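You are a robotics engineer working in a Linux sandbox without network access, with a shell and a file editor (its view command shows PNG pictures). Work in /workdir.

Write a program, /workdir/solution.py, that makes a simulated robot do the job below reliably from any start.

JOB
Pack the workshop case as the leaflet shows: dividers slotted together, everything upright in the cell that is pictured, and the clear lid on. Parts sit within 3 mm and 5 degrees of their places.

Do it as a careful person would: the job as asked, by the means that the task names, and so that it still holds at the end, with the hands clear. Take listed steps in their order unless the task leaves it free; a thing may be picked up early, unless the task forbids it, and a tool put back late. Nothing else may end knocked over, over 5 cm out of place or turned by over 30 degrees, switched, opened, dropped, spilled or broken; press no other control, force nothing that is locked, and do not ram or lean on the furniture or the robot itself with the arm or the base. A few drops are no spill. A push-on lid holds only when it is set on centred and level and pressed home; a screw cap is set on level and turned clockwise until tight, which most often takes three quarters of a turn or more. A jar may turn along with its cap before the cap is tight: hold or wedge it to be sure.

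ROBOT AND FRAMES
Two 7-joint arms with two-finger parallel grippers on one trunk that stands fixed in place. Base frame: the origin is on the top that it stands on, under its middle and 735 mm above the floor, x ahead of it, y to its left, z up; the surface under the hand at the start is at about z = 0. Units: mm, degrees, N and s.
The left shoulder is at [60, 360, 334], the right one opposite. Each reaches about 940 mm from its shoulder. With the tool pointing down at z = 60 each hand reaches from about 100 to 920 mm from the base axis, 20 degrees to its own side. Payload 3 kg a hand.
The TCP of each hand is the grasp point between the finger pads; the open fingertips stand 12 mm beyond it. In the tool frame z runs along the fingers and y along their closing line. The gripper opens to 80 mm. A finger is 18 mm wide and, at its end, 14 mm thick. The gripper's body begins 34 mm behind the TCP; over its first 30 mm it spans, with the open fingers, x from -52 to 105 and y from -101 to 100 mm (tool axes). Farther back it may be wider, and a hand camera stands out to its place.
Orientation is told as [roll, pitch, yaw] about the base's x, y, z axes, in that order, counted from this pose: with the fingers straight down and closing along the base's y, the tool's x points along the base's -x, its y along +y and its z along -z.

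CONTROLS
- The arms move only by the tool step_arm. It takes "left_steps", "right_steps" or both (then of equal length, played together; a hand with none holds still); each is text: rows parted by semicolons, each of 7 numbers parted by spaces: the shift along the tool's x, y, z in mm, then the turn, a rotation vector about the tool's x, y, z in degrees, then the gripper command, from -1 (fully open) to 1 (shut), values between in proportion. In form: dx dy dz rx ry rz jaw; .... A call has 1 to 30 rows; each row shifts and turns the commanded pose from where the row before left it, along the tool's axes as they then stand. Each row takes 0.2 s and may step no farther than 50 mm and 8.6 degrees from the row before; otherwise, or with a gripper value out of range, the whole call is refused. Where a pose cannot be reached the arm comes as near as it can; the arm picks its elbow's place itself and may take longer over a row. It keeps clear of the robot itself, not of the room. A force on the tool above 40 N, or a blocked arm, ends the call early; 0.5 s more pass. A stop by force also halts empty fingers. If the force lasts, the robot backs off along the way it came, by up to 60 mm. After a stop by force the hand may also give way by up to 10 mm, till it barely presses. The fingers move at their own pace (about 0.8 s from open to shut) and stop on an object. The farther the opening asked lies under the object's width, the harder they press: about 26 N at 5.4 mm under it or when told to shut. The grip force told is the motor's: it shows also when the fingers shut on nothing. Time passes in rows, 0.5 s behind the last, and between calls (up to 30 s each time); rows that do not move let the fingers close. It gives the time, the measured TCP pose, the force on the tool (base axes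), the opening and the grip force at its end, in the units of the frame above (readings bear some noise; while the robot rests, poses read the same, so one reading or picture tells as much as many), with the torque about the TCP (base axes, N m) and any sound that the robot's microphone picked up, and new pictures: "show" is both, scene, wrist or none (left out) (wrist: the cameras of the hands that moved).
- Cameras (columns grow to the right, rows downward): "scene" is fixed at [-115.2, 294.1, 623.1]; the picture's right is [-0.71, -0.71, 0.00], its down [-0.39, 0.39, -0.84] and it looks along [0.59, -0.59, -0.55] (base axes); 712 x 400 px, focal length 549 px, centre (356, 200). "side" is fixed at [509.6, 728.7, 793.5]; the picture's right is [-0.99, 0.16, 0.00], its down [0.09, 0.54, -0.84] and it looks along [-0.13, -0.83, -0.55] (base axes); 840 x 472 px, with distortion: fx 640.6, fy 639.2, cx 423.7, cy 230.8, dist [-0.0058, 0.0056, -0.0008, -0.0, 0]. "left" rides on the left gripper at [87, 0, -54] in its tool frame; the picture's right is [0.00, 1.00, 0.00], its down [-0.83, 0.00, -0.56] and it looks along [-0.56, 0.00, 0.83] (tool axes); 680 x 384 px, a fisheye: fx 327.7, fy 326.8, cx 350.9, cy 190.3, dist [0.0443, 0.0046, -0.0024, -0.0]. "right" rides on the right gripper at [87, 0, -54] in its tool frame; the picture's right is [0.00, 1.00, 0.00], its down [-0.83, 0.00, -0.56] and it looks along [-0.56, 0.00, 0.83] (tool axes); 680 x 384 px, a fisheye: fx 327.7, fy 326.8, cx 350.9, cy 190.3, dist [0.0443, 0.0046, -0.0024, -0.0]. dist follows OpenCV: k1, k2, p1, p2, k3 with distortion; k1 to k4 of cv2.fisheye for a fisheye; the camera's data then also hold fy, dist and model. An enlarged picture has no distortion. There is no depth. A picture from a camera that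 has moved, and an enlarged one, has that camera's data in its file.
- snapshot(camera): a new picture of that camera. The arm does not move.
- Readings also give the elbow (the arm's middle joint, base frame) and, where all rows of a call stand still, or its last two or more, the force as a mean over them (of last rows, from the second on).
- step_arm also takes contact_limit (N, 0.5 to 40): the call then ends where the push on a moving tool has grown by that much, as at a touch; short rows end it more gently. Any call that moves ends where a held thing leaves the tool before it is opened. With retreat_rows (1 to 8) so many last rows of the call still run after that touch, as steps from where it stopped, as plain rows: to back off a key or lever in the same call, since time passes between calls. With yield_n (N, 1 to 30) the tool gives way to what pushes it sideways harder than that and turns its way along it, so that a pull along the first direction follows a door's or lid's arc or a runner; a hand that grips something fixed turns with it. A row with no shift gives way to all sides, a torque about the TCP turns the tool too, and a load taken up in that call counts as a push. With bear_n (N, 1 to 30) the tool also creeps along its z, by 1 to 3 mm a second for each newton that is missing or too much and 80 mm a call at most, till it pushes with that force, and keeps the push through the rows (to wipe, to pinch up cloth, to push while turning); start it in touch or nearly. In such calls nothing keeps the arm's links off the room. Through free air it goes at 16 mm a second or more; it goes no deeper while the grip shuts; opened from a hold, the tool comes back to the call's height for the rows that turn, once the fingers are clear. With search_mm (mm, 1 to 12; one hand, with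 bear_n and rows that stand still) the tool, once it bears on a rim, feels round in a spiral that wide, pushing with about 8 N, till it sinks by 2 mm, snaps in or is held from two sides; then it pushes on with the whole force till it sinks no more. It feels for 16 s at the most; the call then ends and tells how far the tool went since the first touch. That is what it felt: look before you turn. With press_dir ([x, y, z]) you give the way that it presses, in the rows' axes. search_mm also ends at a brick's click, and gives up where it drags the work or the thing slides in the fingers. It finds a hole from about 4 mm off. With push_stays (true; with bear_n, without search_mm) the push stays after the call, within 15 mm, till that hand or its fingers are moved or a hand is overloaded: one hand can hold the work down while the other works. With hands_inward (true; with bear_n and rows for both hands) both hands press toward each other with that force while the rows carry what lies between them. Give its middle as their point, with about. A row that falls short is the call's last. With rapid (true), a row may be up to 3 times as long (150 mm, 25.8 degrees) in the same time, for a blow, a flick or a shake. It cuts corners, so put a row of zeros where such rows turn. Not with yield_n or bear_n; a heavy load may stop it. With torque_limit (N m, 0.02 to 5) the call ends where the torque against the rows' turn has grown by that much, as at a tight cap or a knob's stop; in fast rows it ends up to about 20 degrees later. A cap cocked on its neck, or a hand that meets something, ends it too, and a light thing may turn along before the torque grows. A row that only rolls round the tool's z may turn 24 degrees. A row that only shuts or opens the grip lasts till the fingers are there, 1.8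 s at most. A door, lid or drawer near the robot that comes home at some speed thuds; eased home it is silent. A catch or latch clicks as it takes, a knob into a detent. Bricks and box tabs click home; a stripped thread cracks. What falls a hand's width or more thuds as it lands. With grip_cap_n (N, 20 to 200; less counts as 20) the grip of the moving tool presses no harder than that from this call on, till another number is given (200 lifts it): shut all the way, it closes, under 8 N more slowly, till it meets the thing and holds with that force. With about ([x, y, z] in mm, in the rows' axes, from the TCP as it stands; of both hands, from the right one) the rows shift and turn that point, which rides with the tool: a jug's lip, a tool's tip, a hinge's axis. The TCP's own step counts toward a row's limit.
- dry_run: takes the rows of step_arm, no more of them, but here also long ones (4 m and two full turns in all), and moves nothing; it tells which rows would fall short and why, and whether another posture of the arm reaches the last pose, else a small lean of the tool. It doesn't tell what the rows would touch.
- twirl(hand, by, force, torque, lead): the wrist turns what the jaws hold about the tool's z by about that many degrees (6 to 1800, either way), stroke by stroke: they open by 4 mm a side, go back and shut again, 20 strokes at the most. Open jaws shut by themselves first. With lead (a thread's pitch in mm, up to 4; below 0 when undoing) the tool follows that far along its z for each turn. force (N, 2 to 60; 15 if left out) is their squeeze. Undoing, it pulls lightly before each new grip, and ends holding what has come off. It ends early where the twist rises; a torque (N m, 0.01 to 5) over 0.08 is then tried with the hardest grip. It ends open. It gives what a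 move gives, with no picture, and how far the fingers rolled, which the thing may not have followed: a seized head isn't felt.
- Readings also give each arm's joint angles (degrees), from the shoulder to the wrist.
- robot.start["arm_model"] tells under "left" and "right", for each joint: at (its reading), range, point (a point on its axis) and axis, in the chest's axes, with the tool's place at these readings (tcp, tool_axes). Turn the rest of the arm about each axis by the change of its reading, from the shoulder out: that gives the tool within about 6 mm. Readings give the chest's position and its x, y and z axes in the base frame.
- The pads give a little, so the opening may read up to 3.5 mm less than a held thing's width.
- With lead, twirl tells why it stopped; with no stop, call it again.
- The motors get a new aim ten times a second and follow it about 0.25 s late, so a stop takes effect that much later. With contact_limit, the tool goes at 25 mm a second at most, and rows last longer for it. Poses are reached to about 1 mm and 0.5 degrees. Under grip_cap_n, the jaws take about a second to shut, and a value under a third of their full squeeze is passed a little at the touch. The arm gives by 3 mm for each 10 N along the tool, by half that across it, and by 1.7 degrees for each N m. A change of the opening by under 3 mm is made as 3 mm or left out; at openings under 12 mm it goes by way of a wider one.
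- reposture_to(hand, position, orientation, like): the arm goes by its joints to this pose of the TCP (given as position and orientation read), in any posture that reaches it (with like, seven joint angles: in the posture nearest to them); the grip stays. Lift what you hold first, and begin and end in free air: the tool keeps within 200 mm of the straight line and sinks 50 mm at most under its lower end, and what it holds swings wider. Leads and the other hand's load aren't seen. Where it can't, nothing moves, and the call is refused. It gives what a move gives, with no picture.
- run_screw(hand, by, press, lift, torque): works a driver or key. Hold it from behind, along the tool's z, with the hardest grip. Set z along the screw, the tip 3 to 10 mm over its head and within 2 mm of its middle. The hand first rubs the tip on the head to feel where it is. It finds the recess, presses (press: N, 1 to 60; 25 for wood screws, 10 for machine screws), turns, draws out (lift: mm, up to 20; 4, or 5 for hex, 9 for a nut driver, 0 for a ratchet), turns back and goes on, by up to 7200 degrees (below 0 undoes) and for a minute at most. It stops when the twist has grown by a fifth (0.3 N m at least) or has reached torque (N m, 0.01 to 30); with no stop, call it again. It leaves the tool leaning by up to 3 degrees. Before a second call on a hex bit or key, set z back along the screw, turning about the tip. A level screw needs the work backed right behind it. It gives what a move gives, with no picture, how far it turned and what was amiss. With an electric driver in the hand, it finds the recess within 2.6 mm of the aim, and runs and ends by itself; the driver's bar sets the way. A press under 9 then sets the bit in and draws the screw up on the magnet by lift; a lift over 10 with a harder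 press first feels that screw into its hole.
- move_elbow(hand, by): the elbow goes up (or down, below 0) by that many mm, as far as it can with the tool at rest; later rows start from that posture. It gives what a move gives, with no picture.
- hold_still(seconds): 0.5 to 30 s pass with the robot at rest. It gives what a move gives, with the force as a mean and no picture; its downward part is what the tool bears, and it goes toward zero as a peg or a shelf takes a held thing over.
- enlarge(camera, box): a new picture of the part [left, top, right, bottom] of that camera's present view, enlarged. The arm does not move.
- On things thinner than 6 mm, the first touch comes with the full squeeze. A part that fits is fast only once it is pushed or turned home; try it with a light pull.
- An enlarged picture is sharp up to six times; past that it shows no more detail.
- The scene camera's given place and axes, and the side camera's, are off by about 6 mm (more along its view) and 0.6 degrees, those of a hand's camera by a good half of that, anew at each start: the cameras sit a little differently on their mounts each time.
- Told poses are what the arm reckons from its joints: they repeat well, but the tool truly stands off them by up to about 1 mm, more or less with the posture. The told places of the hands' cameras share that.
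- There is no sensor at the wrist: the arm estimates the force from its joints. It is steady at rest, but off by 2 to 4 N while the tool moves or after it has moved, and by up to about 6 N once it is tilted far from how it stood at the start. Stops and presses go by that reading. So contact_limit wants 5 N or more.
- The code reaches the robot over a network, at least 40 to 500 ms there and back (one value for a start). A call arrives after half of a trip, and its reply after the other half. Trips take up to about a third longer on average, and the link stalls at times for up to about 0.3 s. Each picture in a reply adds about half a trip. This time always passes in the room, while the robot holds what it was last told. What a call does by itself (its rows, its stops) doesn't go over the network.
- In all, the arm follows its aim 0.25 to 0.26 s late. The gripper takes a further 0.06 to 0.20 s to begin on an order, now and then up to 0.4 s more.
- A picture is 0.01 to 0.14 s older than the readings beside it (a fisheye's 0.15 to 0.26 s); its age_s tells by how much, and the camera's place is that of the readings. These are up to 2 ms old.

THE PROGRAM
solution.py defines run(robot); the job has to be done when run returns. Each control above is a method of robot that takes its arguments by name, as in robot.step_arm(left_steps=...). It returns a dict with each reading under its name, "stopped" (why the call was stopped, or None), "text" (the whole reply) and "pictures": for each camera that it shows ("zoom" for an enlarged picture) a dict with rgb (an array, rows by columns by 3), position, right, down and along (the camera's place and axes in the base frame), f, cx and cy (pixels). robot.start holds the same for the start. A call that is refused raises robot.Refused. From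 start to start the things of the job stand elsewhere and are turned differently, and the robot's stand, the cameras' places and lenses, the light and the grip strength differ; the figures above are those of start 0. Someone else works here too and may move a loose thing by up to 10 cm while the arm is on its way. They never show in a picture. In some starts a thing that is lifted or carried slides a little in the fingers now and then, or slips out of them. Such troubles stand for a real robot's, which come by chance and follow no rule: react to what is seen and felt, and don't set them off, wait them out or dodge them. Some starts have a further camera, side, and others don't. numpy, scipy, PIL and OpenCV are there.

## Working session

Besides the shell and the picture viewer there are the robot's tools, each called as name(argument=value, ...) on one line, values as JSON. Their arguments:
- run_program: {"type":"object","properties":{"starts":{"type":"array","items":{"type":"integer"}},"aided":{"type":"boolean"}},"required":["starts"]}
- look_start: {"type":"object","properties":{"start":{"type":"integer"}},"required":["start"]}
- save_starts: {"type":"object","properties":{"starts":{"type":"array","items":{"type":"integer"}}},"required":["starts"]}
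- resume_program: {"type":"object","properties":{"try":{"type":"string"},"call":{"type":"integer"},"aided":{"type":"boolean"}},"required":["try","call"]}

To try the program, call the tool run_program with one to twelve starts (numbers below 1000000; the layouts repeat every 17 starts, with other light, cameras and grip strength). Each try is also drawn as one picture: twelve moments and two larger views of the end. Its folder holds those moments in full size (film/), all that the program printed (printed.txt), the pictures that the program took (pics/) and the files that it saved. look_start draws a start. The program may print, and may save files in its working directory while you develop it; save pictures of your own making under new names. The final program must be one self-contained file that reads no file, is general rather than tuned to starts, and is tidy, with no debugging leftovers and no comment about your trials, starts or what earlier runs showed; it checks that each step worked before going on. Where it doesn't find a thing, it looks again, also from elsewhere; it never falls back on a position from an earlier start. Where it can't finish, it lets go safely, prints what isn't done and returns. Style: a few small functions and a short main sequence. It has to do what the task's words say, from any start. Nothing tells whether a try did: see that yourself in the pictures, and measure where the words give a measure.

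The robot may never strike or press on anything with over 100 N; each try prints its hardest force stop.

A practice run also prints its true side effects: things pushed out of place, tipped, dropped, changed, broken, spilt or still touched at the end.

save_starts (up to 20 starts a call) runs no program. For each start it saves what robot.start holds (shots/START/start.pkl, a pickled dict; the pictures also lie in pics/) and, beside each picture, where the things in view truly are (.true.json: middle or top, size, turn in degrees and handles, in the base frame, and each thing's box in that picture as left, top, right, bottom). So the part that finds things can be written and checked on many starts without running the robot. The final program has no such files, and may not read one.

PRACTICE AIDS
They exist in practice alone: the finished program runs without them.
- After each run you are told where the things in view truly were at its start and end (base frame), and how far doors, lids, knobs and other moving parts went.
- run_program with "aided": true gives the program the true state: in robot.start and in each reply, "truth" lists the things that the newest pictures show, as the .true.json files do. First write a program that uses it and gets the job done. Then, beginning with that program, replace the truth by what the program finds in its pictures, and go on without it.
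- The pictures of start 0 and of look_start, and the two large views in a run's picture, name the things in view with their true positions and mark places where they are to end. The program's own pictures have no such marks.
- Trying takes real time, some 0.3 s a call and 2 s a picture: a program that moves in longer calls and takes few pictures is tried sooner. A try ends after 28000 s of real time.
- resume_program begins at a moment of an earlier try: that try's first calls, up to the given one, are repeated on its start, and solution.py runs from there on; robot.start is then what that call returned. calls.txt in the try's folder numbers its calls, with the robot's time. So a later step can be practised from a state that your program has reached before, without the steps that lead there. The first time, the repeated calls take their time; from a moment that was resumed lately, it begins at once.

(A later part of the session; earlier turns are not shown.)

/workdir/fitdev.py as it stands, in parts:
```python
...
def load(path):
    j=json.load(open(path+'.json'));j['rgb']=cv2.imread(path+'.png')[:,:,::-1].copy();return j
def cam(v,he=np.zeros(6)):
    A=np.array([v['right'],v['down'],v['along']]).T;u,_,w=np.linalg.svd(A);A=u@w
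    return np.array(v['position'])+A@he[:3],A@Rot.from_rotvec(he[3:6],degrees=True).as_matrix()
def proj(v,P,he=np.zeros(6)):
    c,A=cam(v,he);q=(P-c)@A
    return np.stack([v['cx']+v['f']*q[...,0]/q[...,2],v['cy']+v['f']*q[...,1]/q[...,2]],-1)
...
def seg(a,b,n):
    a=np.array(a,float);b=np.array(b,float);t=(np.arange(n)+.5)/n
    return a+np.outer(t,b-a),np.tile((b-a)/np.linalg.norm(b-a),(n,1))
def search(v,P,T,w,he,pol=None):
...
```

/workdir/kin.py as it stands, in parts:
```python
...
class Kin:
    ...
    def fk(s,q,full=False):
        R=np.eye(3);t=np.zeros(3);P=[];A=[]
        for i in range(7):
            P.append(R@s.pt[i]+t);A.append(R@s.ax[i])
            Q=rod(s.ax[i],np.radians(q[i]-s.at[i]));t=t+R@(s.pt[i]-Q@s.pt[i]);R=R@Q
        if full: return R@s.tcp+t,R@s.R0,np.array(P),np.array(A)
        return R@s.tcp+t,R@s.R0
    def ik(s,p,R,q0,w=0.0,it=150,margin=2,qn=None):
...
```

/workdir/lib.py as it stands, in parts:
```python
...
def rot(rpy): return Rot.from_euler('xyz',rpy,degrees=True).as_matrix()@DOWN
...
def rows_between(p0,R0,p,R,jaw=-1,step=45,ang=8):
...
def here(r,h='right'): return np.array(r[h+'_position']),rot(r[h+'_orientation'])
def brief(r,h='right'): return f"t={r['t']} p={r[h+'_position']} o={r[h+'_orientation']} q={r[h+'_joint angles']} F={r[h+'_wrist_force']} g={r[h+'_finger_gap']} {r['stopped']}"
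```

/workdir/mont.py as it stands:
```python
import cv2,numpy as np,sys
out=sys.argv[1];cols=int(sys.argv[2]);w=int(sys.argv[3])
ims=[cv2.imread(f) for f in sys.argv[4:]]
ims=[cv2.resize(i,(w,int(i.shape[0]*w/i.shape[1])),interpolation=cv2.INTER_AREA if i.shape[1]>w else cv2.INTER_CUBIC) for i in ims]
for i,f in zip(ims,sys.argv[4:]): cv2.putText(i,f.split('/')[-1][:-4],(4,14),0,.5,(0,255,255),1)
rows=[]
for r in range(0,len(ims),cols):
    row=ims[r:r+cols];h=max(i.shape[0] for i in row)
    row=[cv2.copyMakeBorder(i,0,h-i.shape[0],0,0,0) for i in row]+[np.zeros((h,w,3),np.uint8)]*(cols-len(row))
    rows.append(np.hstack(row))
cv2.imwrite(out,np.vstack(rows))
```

View /workdir/v/a.png

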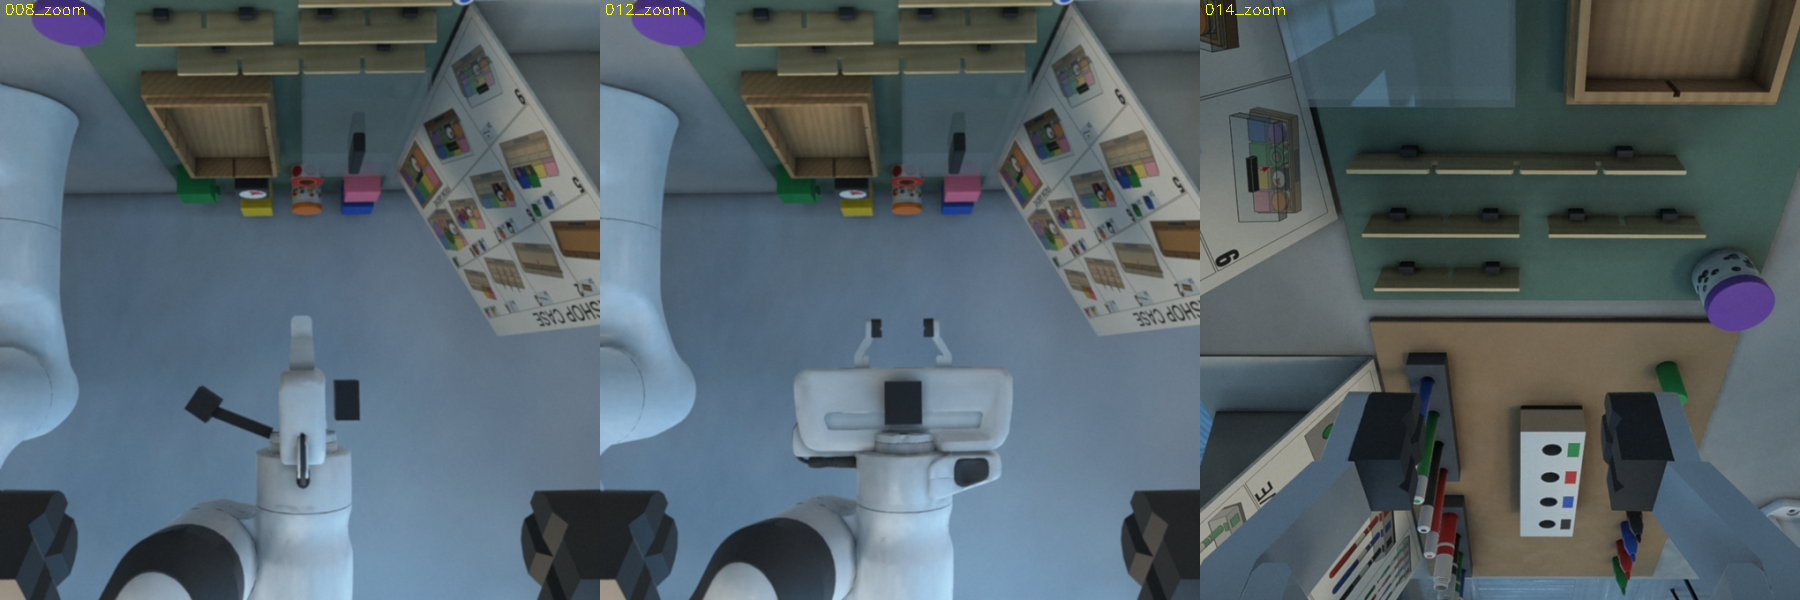

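```bash
cd /workdir; cat > k2.py <<'E'
from kin import *
import sys
k=Kin();rng=np.random.default_rng(0)
def fam(p,o,n=120):
    sols=[]
    for i in range(n):
        q0=np.array([rng.uniform(-90,90),rng.uniform(-70,30),rng.uniform(-90,90),160,rng.uniform(-90,90),50,rng.uniform(-100,60)])
        q,e=k.ik(np.array(p),rot(o),q0,it=80,margin=3)
        if e<.1:
            _,_,P,_=k.fk(q,True);sols.append(np.r_[q,P[3],P[4]])
    sols.sort(key=lambda s:abs(s[4]));print(p,o,len(sols));seen=[]
    for s in sols:
        if all(np.linalg.norm(s[7:10]-t)>70 for t in seen): seen.append(s[7:10]);print('  ',np.round(s).astype(int))
        if len(seen)>5:break
for z in (43,80,110):
    fam([251,-446,z],[0,25,-89]);
fam([249,-280,43],[0,25,91]);fam([249,-280,80],[0,25,91]);fam([249,-280,110],[0,25,91])
E
python3 k2.py
```

```text
[251, -446, 43] [0, 25, -89] 90
   [  57   22  -76  171   75   46   -5  202 -290  620  259 -454  268]
   [  34  -55 -114  171  -75   47   91 -129 -578  488  165 -536  230]
   [-117  -36  102  170   83   60   -8  223 -220  580  263 -454  267]
   [-114  -48  102  170   88   72   -9  233 -165  531  264 -454  267]
   [  22  -80 -116  170  -88   72   94 -206 -548  356  165 -541  228]
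   [-110  -60  102  170   92   83   -9  234 -123  476  264 -454  267]
[251, -446, 80] [0, 25, -89] 1
   [ -65   22   16  149 -160  -30 -159  164 -524  597  286 -607  233]
[251, -446, 110] [0, 25, -89] 0
[249, -280, 43] [0, 25, 91] 0
[249, -280, 80] [0, 25, 91] 1
   [  98   34  -60  151 -160  -29  109  101 -141  573  330 -165  255]
[249, -280, 110] [0, 25, 91] 0
```

```bash
cd /workdir; cat lib.py > solution.py; cat >> solution.py <<'E'
def run(robot):
    C={h:list(here(robot.start,h)) for h in ('left','right')}
    def go(h,p,o,jaw=1,step=45,extra=0,tag='',**kw):
        rows=rows_between(*C[h],p,rot(o),jaw,step)+['0 0 0 0 0 0 %g'%jaw]*extra
        r=robot.step_arm(**{h+'_steps':';'.join(rows)},**kw);C[h]=[np.array(p,float),rot(o)];err(h,r,tag+' go');return r
    def err(h,r,tag):
        p,R=here(r,h);print(h,tag,r['t'],np.round(p-C[h][0],2),np.round(Rot.from_matrix(R@C[h][1].T).as_rotvec(degrees=True),2),r[h+'_wrist_force'],r['stopped'] or '')
    def hold(h,s=.5): err(h,robot.hold_still(seconds=s),'   hold')
    go('left',[400,200,300],[0,0,-90])
    h='right';go(h,[335,-370,120],[0,30,0]);hold(h);hold(h);hold(h,2)
    for i in range(1,4): go(h,[335,-370+.3*i,120],[0,30,0],tag='y.3');hold(h)
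    for i in range(1,4): go(h,[335,-370,120],[0,30,.15*i],tag='yaw.15');hold(h)
    for i in range(1,4): go(h,[335,-370,120-3*i],[0,30,0],tag='z3');hold(h)
    for i in range(1,4): go(h,[335,-370,110-4*i],[0,30,0],tag='z4 slow',step=.5);hold(h)
    for i in range(1,4): go(h,[335,-370,98-4*i],[0,30,0],tag='z4 cl',contact_limit=6);hold(h)
    go(h,[335,-370,200],[0,30,0]);go(h,[450,-560,300],[0,0,0])
    h='left';go(h,[400,-100,250],[0,0,-180]);r=go(h,[307,-315,150],[0,20,-269]);print(brief(r,h));hold(h);hold(h);hold(h,2)
    for i in range(1,4): go(h,[307+.3*i,-315,150],[0,20,-269],tag='x.3');hold(h)
    for i in range(1,4): go(h,[307,-315,150],[0,20,-269+.15*i],tag='yaw.15');hold(h)
    for i in range(1,4): go(h,[307,-315,150-3*i],[0,20,-269],tag='z3');hold(h)
    for i in range(1,4): go(h,[307,-315,140-4*i],[0,20,-269],tag='z4 slow',step=.5);hold(h)
E
```

```text
(no output)
```

run_program(starts=[0], aided=true)

```text
start 0: the program ran to its end; ended at 99 s after 66 calls; force stops 0; side effects: none; picture: runs/009_start0/film.png
truly, at the start (base frame, mm): workshop case middle [307.0, -370.0, 25.0], turned -90.0 degrees; long divider middle [402.0, -205.0, 22.0], turned 0.0 degrees; short divider middle [457.0, -155.0, 22.0], turned 0.0 degrees; short divider middle [457.0, -105.0, 22.0], turned 0.0 degrees; short divider middle [322.0, -155.0, 22.0], turned 0.0 degrees; pink note cube middle [492.0, -550.0, 31.0], turned -90.0 degrees; yellow note cube middle [327.0, -632.0, 31.0], turned -90.0 degrees; green note cube middle [242.0, -550.0, 31.0], turned -90.0 degrees; blue note cube middle [492.0, -632.0, 31.0], turned -90.0 degrees; pin tub middle [409.0, -632.0, 31.0], turned -90.0 degrees; timer middle [327.0, -550.0, 28.0],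 turned -90.0 degrees; magnet tub middle [232.0, -102.0, 31.0], turned -90.0 degrees; red sticker roll middle [409.0, -550.0, 19.0], turned -90.0 degrees; green sticker roll middle [242.0, -632.0, 19.0], turned -90.0 degrees; clear lid middle [467.0, -370.0, 37.0], turned -90.0 degrees; blue ink cartridge middle [487.0, 15.0, 60.0], turned -90.0 degrees
truly, at the end (base frame, mm): workshop case middle [281.0, -341.0, 25.0], turned -90.0 degrees; long divider middle [402.0, -205.0, 22.0], turned 0.0 degrees; short divider middle [457.0, -155.0, 22.0], turned 0.0 degrees; short divider middle [457.0, -105.0, 22.0], turned 0.0 degrees; short divider middle [322.0, -155.0, 22.0], turned 0.0 degrees; pink note cube middle [492.0, -550.0, 31.0], turned -90.0 degrees; yellow note cube middle [327.0, -632.0, 31.0], turned -90.0 degrees; green note cube middle [242.0, -550.0, 31.0], turned -90.0 degrees; blue note cube middle [492.0, -632.0, 31.0], turned -90.0 degrees; pin tub middle [409.0, -632.0, 31.0], turned -90.0 degrees; timer middle [327.0, -550.0, 28.0], turned -90.0 degrees; magnet tub middle [232.0, -102.0, 31.0], turned -90.0 degrees; red sticker roll middle [409.0, -550.0, 19.0], turned -90.0 degrees; green sticker roll middle [242.0, -632.0, 19.0], turned -90.0 degrees; clear lid middle [467.0, -370.0, 37.0], turned -90.0 degrees; green work board middle [367.0, -370.0, 9.0], turned -90.0 degrees
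go 48.9 [-0.9  0.   1.2] [-0.  -0.1 -0.1] [-0.3, 0.7, 0.0] 
right    hold 50.2 [-1.   0.   1.2] [ 0.09 -0.1  -0.15] [-0.1, 0.6, -0.1] 
right  go 51.7 [-1.5 -0.2  0.9] [ 0.09 -0.3  -0.15] [0.5, 0.6, -1.6] 
right  go 53.8 [-1.  -0.1  1.7] [0.1 0.  0. ] [1.1, -0.6, -0.1] 
left  go 57.2 [ 0.1 -0.4 -0.1] [0.1 0.  0.1] [-1.4, 1.3, 0.2] 
left  go 60.5 [ 0.  -0.5 -0.3] [-0.   0.  -0.1] [0.2, 1.7, 0.6] 
t=60.5 p=[307.0, -315.5, 149.7] o=[0.0, 20.0, 90.9] q=[45.7, 38.6, 25.4, 101.9, -16.9, 24.7, -191.3] F=[0.2, 1.7, 0.6] g=0.0 None
left    hold 61.9 [ 0.1 -0.3 -0.4] [-0.1   0.09 -0.03] [0.1, 1.4, 1.1] 
left    hold 63.2 [ 0.1 -0.3 -0.5] [-0.1   0.09 -0.03] [-0.1, 1.4, 1.1] 
left    hold 66.0 [ 0.1 -0.3 -0.5] [-0.1   0.09 -0.03] [0.0, 1.5, 1.1] 
left x.3 go 67.0 [-0.2 -0.3 -0.5] [-0.1   0.09 -0.03] [-0.1, 1.4, 1.1] 
left    hold 68.3 [-0.2 -0.3 -0.5] [-0.1   0.09 -0.03] [-0.1, 1.6, 1.1] 
left x.3 go 69.3 [-0.5 -0.3 -0.5] [-0.1   0.09 -0.03] [-0.1, 1.6, 1.2] 
left    hold 70.7 [-0.5 -0.3 -0.5] [-0.1   0.09 -0.03] [-0.1, 1.5, 1.0] 
left x.3 go 71.7 [ 0.8 -0.4 -0.5] [-0.1   0.09 -0.03] [-0.9, 1.3, 1.0] 
left    hold 73.0 [ 0.7 -0.3 -0.6] [-0.1   0.09 -0.03] [-0.9, 1.2, 1.2] 
left yaw.15 go 74.0 [ 0.  -0.5 -0.6] [-0.1   0.09 -0.18] [-0.1, 1.0, 1.6] 
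left    hold 75.3 [ 0.1 -0.6 -0.5] [-0.1   0.09 -0.18] [-0.1, 0.9, 1.8] 
left yaw.15 go 76.3 [ 0.2 -0.4 -0.1] [-0.1   0.09  0.27] [-0.2, 1.6, 1.5] 
left    hold 77.7 [ 0.2 -0.4 -0.2] [-0.1   0.09  0.17] [-0.2, 1.6, 1.6] 
left yaw.15 go 78.7 [ 0.2 -0.4 -0.2] [-0.1   0.09  0.02] [0.0, 1.5, 1.7] 
left    hold 80.0 [ 0.2 -0.4 -0.2] [-0.1   0.09  0.02] [0.0, 1.4, 1.6] 
left z3 go 81.0 [ 0.  -0.4 -0.4] [-0.1   0.09 -0.03] [-0.4, 1.3, 1.9] 
left    hold 82.3 [ 0.1 -0.3 -0.4] [-0.1   0.09 -0.03] [-0.3, 1.2, 2.0] 
left z3 go 83.4 [ 0.3 -0.1  0. ] [-0.1   0.09 -0.03] [0.0, 1.2, 2.6] 
left    hold 84.7 [ 0.3 -0.1  0.1] [-0.1   0.09 -0.03] [-0.1, 1.3, 2.6] 
left z3 go 85.7 [ 0.3 -0.2  0.2] [-0.1   0.09 -0.03] [-0.3, 1.9, 2.2] 
left    hold 87.0 [ 0.3 -0.2  0.4] [-0.1   0.09 -0.03] [-0.4, 1.8, 2.1] 
left z4 slow go 89.8 [ 0.4 -0.4  0. ] [-0.1   0.09 -0.03] [-1.0, 0.9, 3.0] 
left    hold 91.1 [ 0.3 -0.4  0. ] [-0.1   0.09 -0.03] [-0.9, 0.8, 3.0] 
left z4 slow go 93.6 [ 0.5 -0.3 -0.4] [-0.1   0.09 -0.03] [-1.0, 0.9, 1.5] 
left    hold 94.9 [ 0.5 -0.3 -0.4] [-0.1   0.09 -0.03] [-1.0, 0.9, 1.5] 
left z4 slow go 97.3 [ 0.2  0.3 -1.5] [-0.1   0.09 -0.03] [-1.2, 0.4, 0.8] 
left    hold 98.6 [ 0.3  0.2 -1.3] [-0.1   0.09 -0.03] [-1.1, 0.4, 0.8]
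```

```bash
cd /workdir; d=$(ls -d runs/* | tail -1); cat $d/printed.txt | cut -c1-200 | head -45
```

```text
left  go 3.1 [-0.9  0.   0.1] [-0.3 -0.2  0. ] [-0.2, 1.0, 0.3] 
right  go 5.2 [-0.6  0.9 -0.2] [-0.09 -0.1  -0.05] [-1.5, 0.4, 0.1] 
right    hold 6.5 [-0.3  0.5  0.3] [ 0.09 -0.2  -0.15] [-0.4, 0.5, -0.2] 
right    hold 7.8 [-0.3  0.5  0.3] [ 0.09 -0.2  -0.15] [-0.4, 0.6, -0.1] 
right    hold 10.6 [-0.3  0.5  0.3] [ 0.09 -0.2  -0.15] [-0.4, 0.5, -0.2] 
right y.3 go 11.6 [-0.3  0.2  0.3] [ 0.09 -0.2  -0.15] [-0.4, 0.5, -0.3] 
right    hold 12.9 [-0.3  0.2  0.3] [ 0.09 -0.2  -0.15] [-0.4, 0.6, -0.3] 
right y.3 go 13.9 [-0.3 -0.1  0.3] [ 0.09 -0.2  -0.15] [-0.4, 0.5, -0.2] 
right    hold 15.2 [-0.3 -0.1  0.3] [ 0.09 -0.2  -0.15] [-0.4, 0.5, -0.2] 
right y.3 go 16.3 [-0.3 -0.4  0.3] [ 0.09 -0.2  -0.15] [-0.5, 0.6, -0.2] 
right    hold 17.6 [-0.3 -0.4  0.3] [ 0.09 -0.2  -0.15] [-0.5, 0.5, -0.3] 
right yaw.15 go 18.6 [-0.3  0.5  0.2] [ 0.09 -0.2   0.2 ] [-1.2, -0.4, 0.1] 
right    hold 19.9 [-0.3  0.5  0.2] [ 0.09 -0.2   0.2 ] [-1.1, -0.5, 0.1] 
right yaw.15 go 20.9 [-0.3  0.5  0.2] [ 0.09 -0.2   0.05] [-1.1, -0.5, 0.1] 
right    hold 22.3 [-0.3  0.5  0.2] [ 0.09 -0.2   0.05] [-1.2, -0.5, 0.0] 
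right yaw.15 go 23.3 [-0.3  0.5  0.2] [ 0.09 -0.2  -0.1 ] [-1.1, -0.5, -0.1] 
right    hold 24.6 [-0.3  0.5  0.2] [ 0.09 -0.2  -0.1 ] [-1.2, -0.6, 0.0] 
right z3 go 25.6 [-0.2  0.6  0.5] [ 0.09 -0.2   0.35] [-1.3, -0.3, 0.0] 
right    hold 26.9 [-0.1  0.6  0.6] [ 0.09 -0.2   0.35] [-1.3, -0.2, -0.1] 
right z3 go 28.0 [0.  0.5 0. ] [ 0.09 -0.2   0.35] [-1.0, -0.4, -0.9] 
right    hold 29.3 [-0.1  0.5  0.1] [ 0.09 -0.2   0.35] [-1.1, -0.3, -0.9] 
right z3 go 30.3 [0.  0.4 0.4] [ 0.09 -0.2   0.35] [-0.7, 0.7, -0.3] 
right    hold 31.6 [0.1 0.4 0.6] [ 0.09 -0.2   0.35] [-0.8, 0.6, -0.3] 
right z4 slow go 34.4 [-0.2  0.6  1. ] [ 0.09 -0.2   0.35] [-1.4, -1.9, -0.9] 
right    hold 35.8 [-0.2  0.6  1. ] [ 0.09 -0.2   0.35] [-1.5, -1.9, -1.0] 
right z4 slow go 38.2 [-1.   0.   0.7] [ 0.09 -0.2   0.35] [-1.2, -0.2, -0.9] 
right    hold 39.5 [-0.9  0.   0.8] [ 0.09 -0.2   0.35] [-1.2, -0.2, -1.0] 
right z4 slow go 41.9 [-0.9  0.1  1.3] [ 0.09 -0.2   0.35] [-0.9, -0.5, 1.0] 
right    hold 43.2 [-0.9  0.1  1.4] [ 0.09 -0.2   0.35] [-0.8, -0.5, 1.1] 
right z4 cl go 44.3 [-0.8 -0.2  1.7] [ 0.09 -0.2   0.25] [0.1, -0.3, 0.0] 
right    hold 45.6 [-1.  -0.3  1.5] [ 0.09 -0.1  -0.15] [0.0, 0.5, -1.7] 
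right z4 cl go 46.6 [-1.   0.   1.6] [ 0.09 -0.1  -0.15] [-0.1, 0.3, -0.2] 
right    hold 47.9 [-1.   0.   1.8] [ 0.09 -0.1  -0.15] [-0.1, 0.2, -0.1] 
right z4 cl go 48.9 [-0.9  0.   1.2] [-0.  -0.1 -0.1] [-0.3, 0.7, 0.0] 
right    hold 50.2 [-1.   0.   1.2] [ 0.09 -0.1  -0.15] [-0.1, 0.6, -0.1] 
right  go 51.7 [-1.5 -0.2  0.9] [ 0.09 -0.3  -0.15] [0.5, 0.6, -1.6] 
right  go 53.8 [-1.  -0.1  1.7] [0.1 0.  0. ] [1.1, -0.6, -0.1] 
left  go 57.2 [ 0.1 -0.4 -0.1] [0.1 0.  0.1] [-1.4, 1.3, 0.2] 
left  go 60.5 [ 0.  -0.5 -0.3] [-0.   0.  -0.1] [0.2, 1.7, 0.6] 
t=60.5 p=[307.0, -315.5, 149.7] o=[0.0, 20.0, 90.9] q=[45.7, 38.6, 25.4, 101.9, -16.9, 24.7, -191.3] F=[0.2, 1.7, 0.6] g=0.0 None
left    hold 61.9 [ 0.1 -0.3 -0.4] [-0.1   0.09 -0.03] [0.1, 1.4, 1.1] 
left    hold 63.2 [ 0.1 -0.3 -0.5] [-0.1   0.09 -0.03] [-0.1, 1.4, 1.1] 
left    hold 66.0 [ 0.1 -0.3 -0.5] [-0.1   0.09 -0.03] [0.0, 1.5, 1.1] 
left x.3 go 67.0 [-0.2 -0.3 -0.5] [-0.1   0.09 -0.03] [-0.1, 1.4, 1.1] 
left    hold 68.3 [-0.2 -0.3 -0.5] [-0.1   0.09 -0.03] [-0.1, 1.6, 1.1] 
```

```bash
cd /workdir; d=runs/009_start0; ls $d/film; python3 mont.py v/a.png 4 400 $d/film/*.png
```

```text
00_0s.png
01_11s.png
02_16s.png
03_28s.png
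04_39s.png
05_46s.png
06_57s.png
07_63s.png
08_74s.png
09_86s.png
10_91s.png
11_99s.png
```

View /workdir/v/a.png

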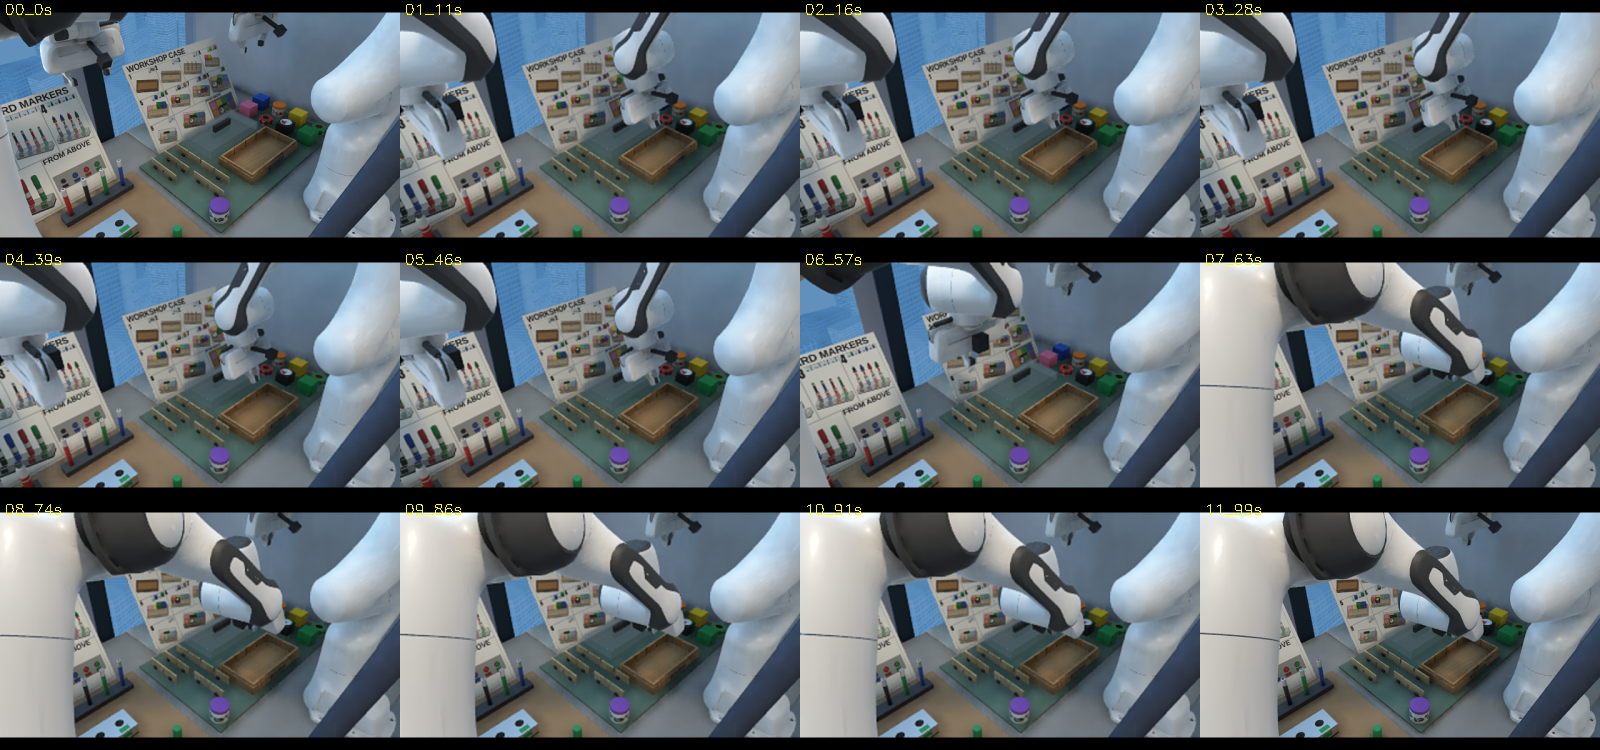

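```bash
cd /workdir; cat lib.py > solution.py; cat >> solution.py <<'E'
def run(robot):
    C={h:list(here(robot.start,h)) for h in ('left','right')};log=[]
    def go(h,p,o,jaw=-1,step=45,extra=0,tag=None,**kw):
        rows=rows_between(*C[h],p,rot(o),jaw,step)+['0 0 0 0 0 0 %g'%jaw]*extra
        r=robot.step_arm(**{h+'_steps':';'.join(rows)},**kw);C[h]=[np.array(p,float),rot(o)]
        if tag:
            r=robot.hold_still(seconds=.5)
            v=robot.enlarge(camera=h,box=[130,0,550,384])['pictures']['zoom']
            log.append((h,tag,C[h],here(r,h),v,r[h+'_joint angles']))
    go('left',[400,200,300],[0,0,-90])
    h='right';go(h,[350,-370,150],[0,30,0],tag='start')
    for i in range(1,7): go(h,[350,-370+.3*i,150],[0,30,0],tag='y.3')
    for i in range(1,4): go(h,[350,-370,150],[0,30,.15*i],tag='yaw.15')
    for i in range(1,5): go(h,[350,-370,150-3*i],[0,30,0],tag='z3')
    for i in range(1,4): go(h,[350,-370,138-4*i],[0,30,0],tag='z4 slow',step=.5)
    go(h,[335,-370,200],[0,30,0]);go(h,[450,-560,300],[0,0,0])
    h='left';go(h,[400,-100,250],[0,0,-180]);go(h,[307,-315,150],[0,20,-269],tag='start')
    for i in range(1,6): go(h,[307+.3*i,-315,150],[0,20,-269],tag='x.3')
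    for i in range(1,5): go(h,[307,-315,150],[0,20,-269+.15*i],tag='yaw.15')
    for i in range(1,5): go(h,[307,-315,150-3*i],[0,20,-269],tag='z3')
    for i in range(3):
        go(h,[307,-315,150],[0,20,-269]);go(h,[307,-315,138],[0,20,-269],tag='z12')
    pickle.dump(log,open('steps.pkl','wb'))
E
cat > m4.py <<'E'
from fitdev import *
import pickle,glob,sys
log=pickle.load(open(sorted(glob.glob('runs/*/steps.pkl'))[-1],'rb'))
S=[]
for a,b,pol in ((110.5,54.5,-1),(116.45,60.42,1)):
    C=[(a,b),(-a,b),(-a,-b),(a,-b)]
    for i in range(4):
        P,T=seg((*C[i],0),(*C[(i+1)%4],0),60 if i%2==0 else 30);S.append((P,T,np.full(len(P),pol)))
P0,T0,pol=[np.concatenate(x) for x in zip(*S)]
R0=Rot.from_euler('z',-90,degrees=True).as_matrix();P=P0@R0.T+[307,-370,42];T=T0@R0.T
CAM=np.array([87,0,-54.]);a=np.radians(34.06)
A0=np.array([[0,1,0],[-np.cos(a),0,-np.sin(a)],[-np.sin(a),0,np.cos(a)]]).T
np.set_printoptions(precision=2,suppress=True,linewidth=200,formatter={'float':'{:6.2f}'.format})
for h,tag,(pc,Rc),(pr,Rr),v,q in log:
    if tag=='start': x=np.zeros(6)
    for w in (12,8,4,3,3):
        u,n,ok,b=search(v,P,T,w,x,pol if w<12 else pol)
        x=least_squares(lambda x:np.r_[((proj(v,P[ok],x)-u[ok])*n[ok]).sum(1)/.2,x/[5,5,5,1,1,1]],x,loss='cauchy').x
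    c,A=cam(v,x);Rt=A@A0.T;pt=c-Rt@CAM
    e=np.r_[pt-pc,Rot.from_matrix(Rt@Rc.T).as_rotvec(degrees=True)]
    c,A=cam(v);Rn=A@A0.T;en=np.r_[c-Rn@CAM-pc,Rot.from_matrix(Rn@Rc.T).as_rotvec(degrees=True)]
    er=np.r_[pr-pc,Rot.from_matrix(Rr@Rc.T).as_rotvec(degrees=True)]
    if tag=='start': e0=e-er;en0=en-er
    print(h[0],tag.ljust(8),'true',e-e0,'read',er,'cam',en-en0)
E
```

```text
(no output)
```

run_program(starts=[6], aided=true)

```text
start 6: the program ran to its end; ended at 94 s after 109 calls; force stops 0; side effects: none; picture: runs/010_start6/film.png
truly, at the start (base frame, mm): workshop case middle [307.0, -370.0, 25.0], turned -90.0 degrees; long divider middle [402.0, -205.0, 22.0], turned 0.0 degrees; short divider middle [457.0, -155.0, 22.0], turned 0.0 degrees; short divider middle [457.0, -105.0, 22.0], turned 0.0 degrees; short divider middle [322.0, -155.0, 22.0], turned 0.0 degrees; pink note cube middle [492.0, -550.0, 31.0], turned -90.0 degrees; yellow note cube middle [327.0, -632.0, 31.0], turned -90.0 degrees; green note cube middle [242.0, -550.0, 31.0], turned -90.0 degrees; blue note cube middle [492.0, -632.0, 31.0], turned -90.0 degrees; pin tub middle [409.0, -632.0, 31.0], turned -90.0 degrees; timer middle [327.0, -550.0, 28.0], turned -90.0 degrees; magnet tub middle [232.0, -102.0, 31.0], turned -90.0 degrees; red sticker roll middle [409.0, -550.0, 19.0], turned -90.0 degrees; green sticker roll middle [242.0, -632.0, 19.0], turned -90.0 degrees; clear lid middle [467.0, -370.0, 37.0], turned -90.0 degrees; blue ink cartridge middle [487.0, 15.0, 60.0], turned -90.0 degrees
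truly, at the end (base frame, mm): workshop case middle [307.0, -370.0, 25.0], turned -90.0 degrees; long divider middle [402.0, -205.0, 22.0], turned 0.0 degrees; short divider middle [457.0, -155.0, 22.0], turned 0.0 degrees; short divider middle [457.0, -105.0, 22.0], turned 0.0 degrees; short divider middle [322.0, -155.0, 22.0], turned 0.0 degrees; pink note cube middle [492.0, -550.0, 31.0], turned -90.0 degrees; yellow note cube middle [327.0, -632.0, 31.0], turned -90.0 degrees; green note cube middle [242.0, -550.0, 31.0], turned -90.0 degrees; blue note cube middle [492.0, -632.0, 31.0], turned -90.0 degrees; pin tub middle [409.0, -632.0, 31.0], turned -90.0 degrees; timer middle [327.0, -550.0, 28.0], turned -90.0 degrees; magnet tub middle [232.0, -102.0, 31.0], turned -90.0 degrees; red sticker roll middle [409.0, -550.0, 19.0], turned -90.0 degrees; green sticker roll middle [242.0, -632.0, 19.0], turned -90.0 degrees; clear lid middle [467.0, -370.0, 37.0], turned -90.0 degrees; green work board middle [367.0, -370.0, 9.0], turned -90.0 degrees
```

```bash
cd /workdir; python3 m4.py
```

```text
r start    true [  0.20  -0.30  -0.20   0.09   0.00   0.05] read [  0.20  -0.30  -0.20   0.09   0.00   0.05] cam [  0.20  -0.30  -0.20   0.09   0.00   0.05]
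r y.3      true [  0.25  -0.65  -0.24   0.11   0.03   0.05] read [  0.20  -0.60  -0.20   0.09   0.00   0.05] cam [  0.29  -0.60  -0.21   0.09   0.01   0.05]
r y.3      true [ -0.34  -0.06  -0.27   0.09   0.01   0.04] read [ -0.70  -0.20   0.00   0.09   0.00   0.05] cam [ -0.02  -0.08  -0.11   0.09   0.01   0.07]
r y.3      true [  0.51   0.29  -0.28   0.05   0.00   0.05] read [  0.20   0.00  -0.40   0.09   0.00   0.05] cam [  0.72   0.02  -0.19   0.10  -0.01   0.05]
r y.3      true [  0.50  -0.07  -0.30   0.07   0.00   0.04] read [  0.20  -0.30  -0.40   0.09   0.00   0.05] cam [  0.71  -0.27  -0.20   0.10  -0.01   0.05]
r y.3      true [  0.47  -0.42  -0.29   0.09  -0.00   0.05] read [  0.20  -0.60  -0.40   0.09   0.00   0.05] cam [  0.71  -0.57  -0.20   0.10  -0.01   0.05]
r y.3      true [  0.00   0.23  -0.33   0.05   0.03   0.05] read [ -0.20   0.10  -0.20   0.09   0.00   0.05] cam [  0.19  -0.07  -0.20   0.11   0.01   0.05]
r yaw.15   true [  0.24  -0.32  -0.36   0.09   0.02  -0.11] read [  0.00  -0.40  -0.20   0.09   0.00  -0.10] cam [  0.39  -0.59  -0.20   0.09   0.01  -0.09]
r yaw.15   true [  0.22  -0.38  -0.35   0.11   0.02  -0.25] read [  0.00  -0.40  -0.20   0.09   0.00  -0.25] cam [  0.39  -0.59  -0.21   0.09   0.01  -0.25]
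r yaw.15   true [  0.23  -0.25  -0.39   0.07   0.02   0.09] read [  0.00  -0.40  -0.30   0.09   0.00   0.10] cam [  0.39  -0.47  -0.30   0.09   0.01   0.10]
r z3       true [  0.37  -0.03   0.09   0.03  -0.00   0.05] read [  0.40  -0.20   0.10   0.09   0.00   0.05] cam [  0.60  -0.40   0.30   0.09   0.00   0.05]
r z3       true [  0.48  -0.19   0.38   0.10   0.02   0.05] read [  0.30  -0.30   0.40   0.09   0.00   0.05] cam [  0.70  -0.07   0.70   0.11   0.00   0.04]
r z3       true [  0.32  -0.19   0.12   0.12   0.02   0.04] read [  0.00   0.00   0.20   0.09   0.00   0.05] cam [  0.49  -0.37   0.30   0.10   0.01   0.05]
r z3       true [  0.35  -0.04   0.07   0.07   0.02   0.03] read [  0.20  -0.10   0.10   0.09   0.00   0.05] cam [  0.40  -0.17   0.30   0.10   0.00   0.06]
r z4 slow  true [  0.32   0.01   0.86   0.06   0.01   0.04] read [  0.20  -0.20   0.80   0.09   0.00   0.05] cam [  0.61  -0.10   1.00   0.08  -0.01   0.05]
r z4 slow  true [  0.06  -0.02   0.44   0.08   0.02   0.04] read [ -0.10  -0.10   0.50   0.09   0.00   0.05] cam [  0.16  -0.17   0.48   0.10   0.02   0.05]
r z4 slow  true [  0.21  -0.01   1.28   0.05   0.03   0.04] read [  0.10  -0.20   1.20   0.09   0.00   0.05] cam [  0.51  -0.16   1.30   0.10  -0.01   0.06]
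l start    true [  0.10  -0.10  -0.30   0.10  -0.19   0.17] read [  0.10  -0.10  -0.30   0.10  -0.19   0.17] cam [  0.10  -0.10  -0.30   0.10  -0.19   0.17]
l x.3      true [ -0.23  -0.08  -0.32   0.09  -0.18   0.17] read [ -0.20  -0.10  -0.30   0.10  -0.19   0.17] cam [ -0.21  -0.10  -0.30   0.10  -0.18   0.17]
l x.3      true [ -0.51  -0.10  -0.31   0.10  -0.19   0.17] read [ -0.40  -0.10  -0.30   0.10  -0.19   0.17] cam [ -0.51  -0.10  -0.40   0.10  -0.18   0.17]
l x.3      true [ -0.04   0.39  -0.34   0.12  -0.22   0.15] read [ -0.10   0.50  -0.20   0.10  -0.19   0.17] cam [  0.10   0.37  -0.22   0.09  -0.16   0.14]
l x.3      true [ -0.28   0.41  -0.35   0.12  -0.21   0.15] read [ -0.40   0.50  -0.20   0.10  -0.19   0.17] cam [ -0.21   0.37  -0.22   0.09  -0.16   0.14]
l x.3      true [ -0.05  -0.43  -0.39   0.12  -0.22   0.15] read [  0.10  -0.30  -0.60   0.10  -0.19   0.17] cam [  0.02  -0.53  -0.43   0.08  -0.19   0.16]
l yaw.15   true [  0.05  -0.04  -0.51   0.10  -0.20   0.01] read [  0.40   0.00  -0.60   0.10  -0.19   0.02] cam [  0.03  -0.29  -0.69   0.11  -0.18  -0.01]
l yaw.15   true [  0.13   0.02  -0.52   0.09  -0.18  -0.13] read [  0.40   0.00  -0.60   0.10  -0.19  -0.13] cam [  0.14  -0.29  -0.69   0.11  -0.19  -0.16]
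l yaw.15   true [  0.08  -0.06  -0.47   0.10  -0.20  -0.29] read [  0.40   0.00  -0.60   0.10  -0.19  -0.28] cam [  0.04  -0.29  -0.59   0.11  -0.19  -0.31]
l yaw.15   true [  0.04  -0.09  -0.56   0.13  -0.20   0.06] read [  0.30   0.00  -0.60   0.11  -0.19   0.07] cam [  0.25  -0.02  -0.41   0.10  -0.17   0.05]
l z3       true [  0.14  -0.01  -0.61   0.11  -0.19   0.16] read [  0.20   0.00  -0.50   0.10  -0.19   0.17] cam [  0.21  -0.12  -0.62   0.09  -0.19   0.16]
l z3       true [  0.11  -0.05  -0.67   0.13  -0.21   0.15] read [  0.00   0.10  -0.50   0.10  -0.19   0.17] cam [  0.43   0.11  -0.29   0.11  -0.19   0.14]
l z3       true [  0.14  -0.06  -0.10   0.13  -0.21   0.15] read [  0.10   0.20   0.00   0.10  -0.19   0.17] cam [  0.34  -0.40  -0.00   0.10  -0.19   0.13]
l z3       true [  0.12  -0.08  -0.39   0.13  -0.18   0.15] read [  0.10   0.00  -0.20   0.10  -0.19   0.17] cam [  0.13  -0.21  -0.41   0.10  -0.18   0.13]
l z12      true [  0.31   0.05  -0.55   0.11  -0.21   0.15] read [  0.30   0.10  -0.50   0.10  -0.19   0.17] cam [  0.43  -0.11  -0.51   0.10  -0.18   0.14]
l z12      true [ -0.20  -0.04  -0.14   0.12  -0.17   0.16] read [  0.00   0.10  -0.20   0.10  -0.19   0.17] cam [ -0.17  -0.21  -0.21   0.10  -0.18   0.14]
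l z12      true [  0.06   0.23  -0.56   0.12  -0.18   0.15] read [ -0.10   0.40  -0.50   0.10  -0.19   0.17] cam [  0.13   0.09  -0.61   0.10  -0.18   0.13]
```

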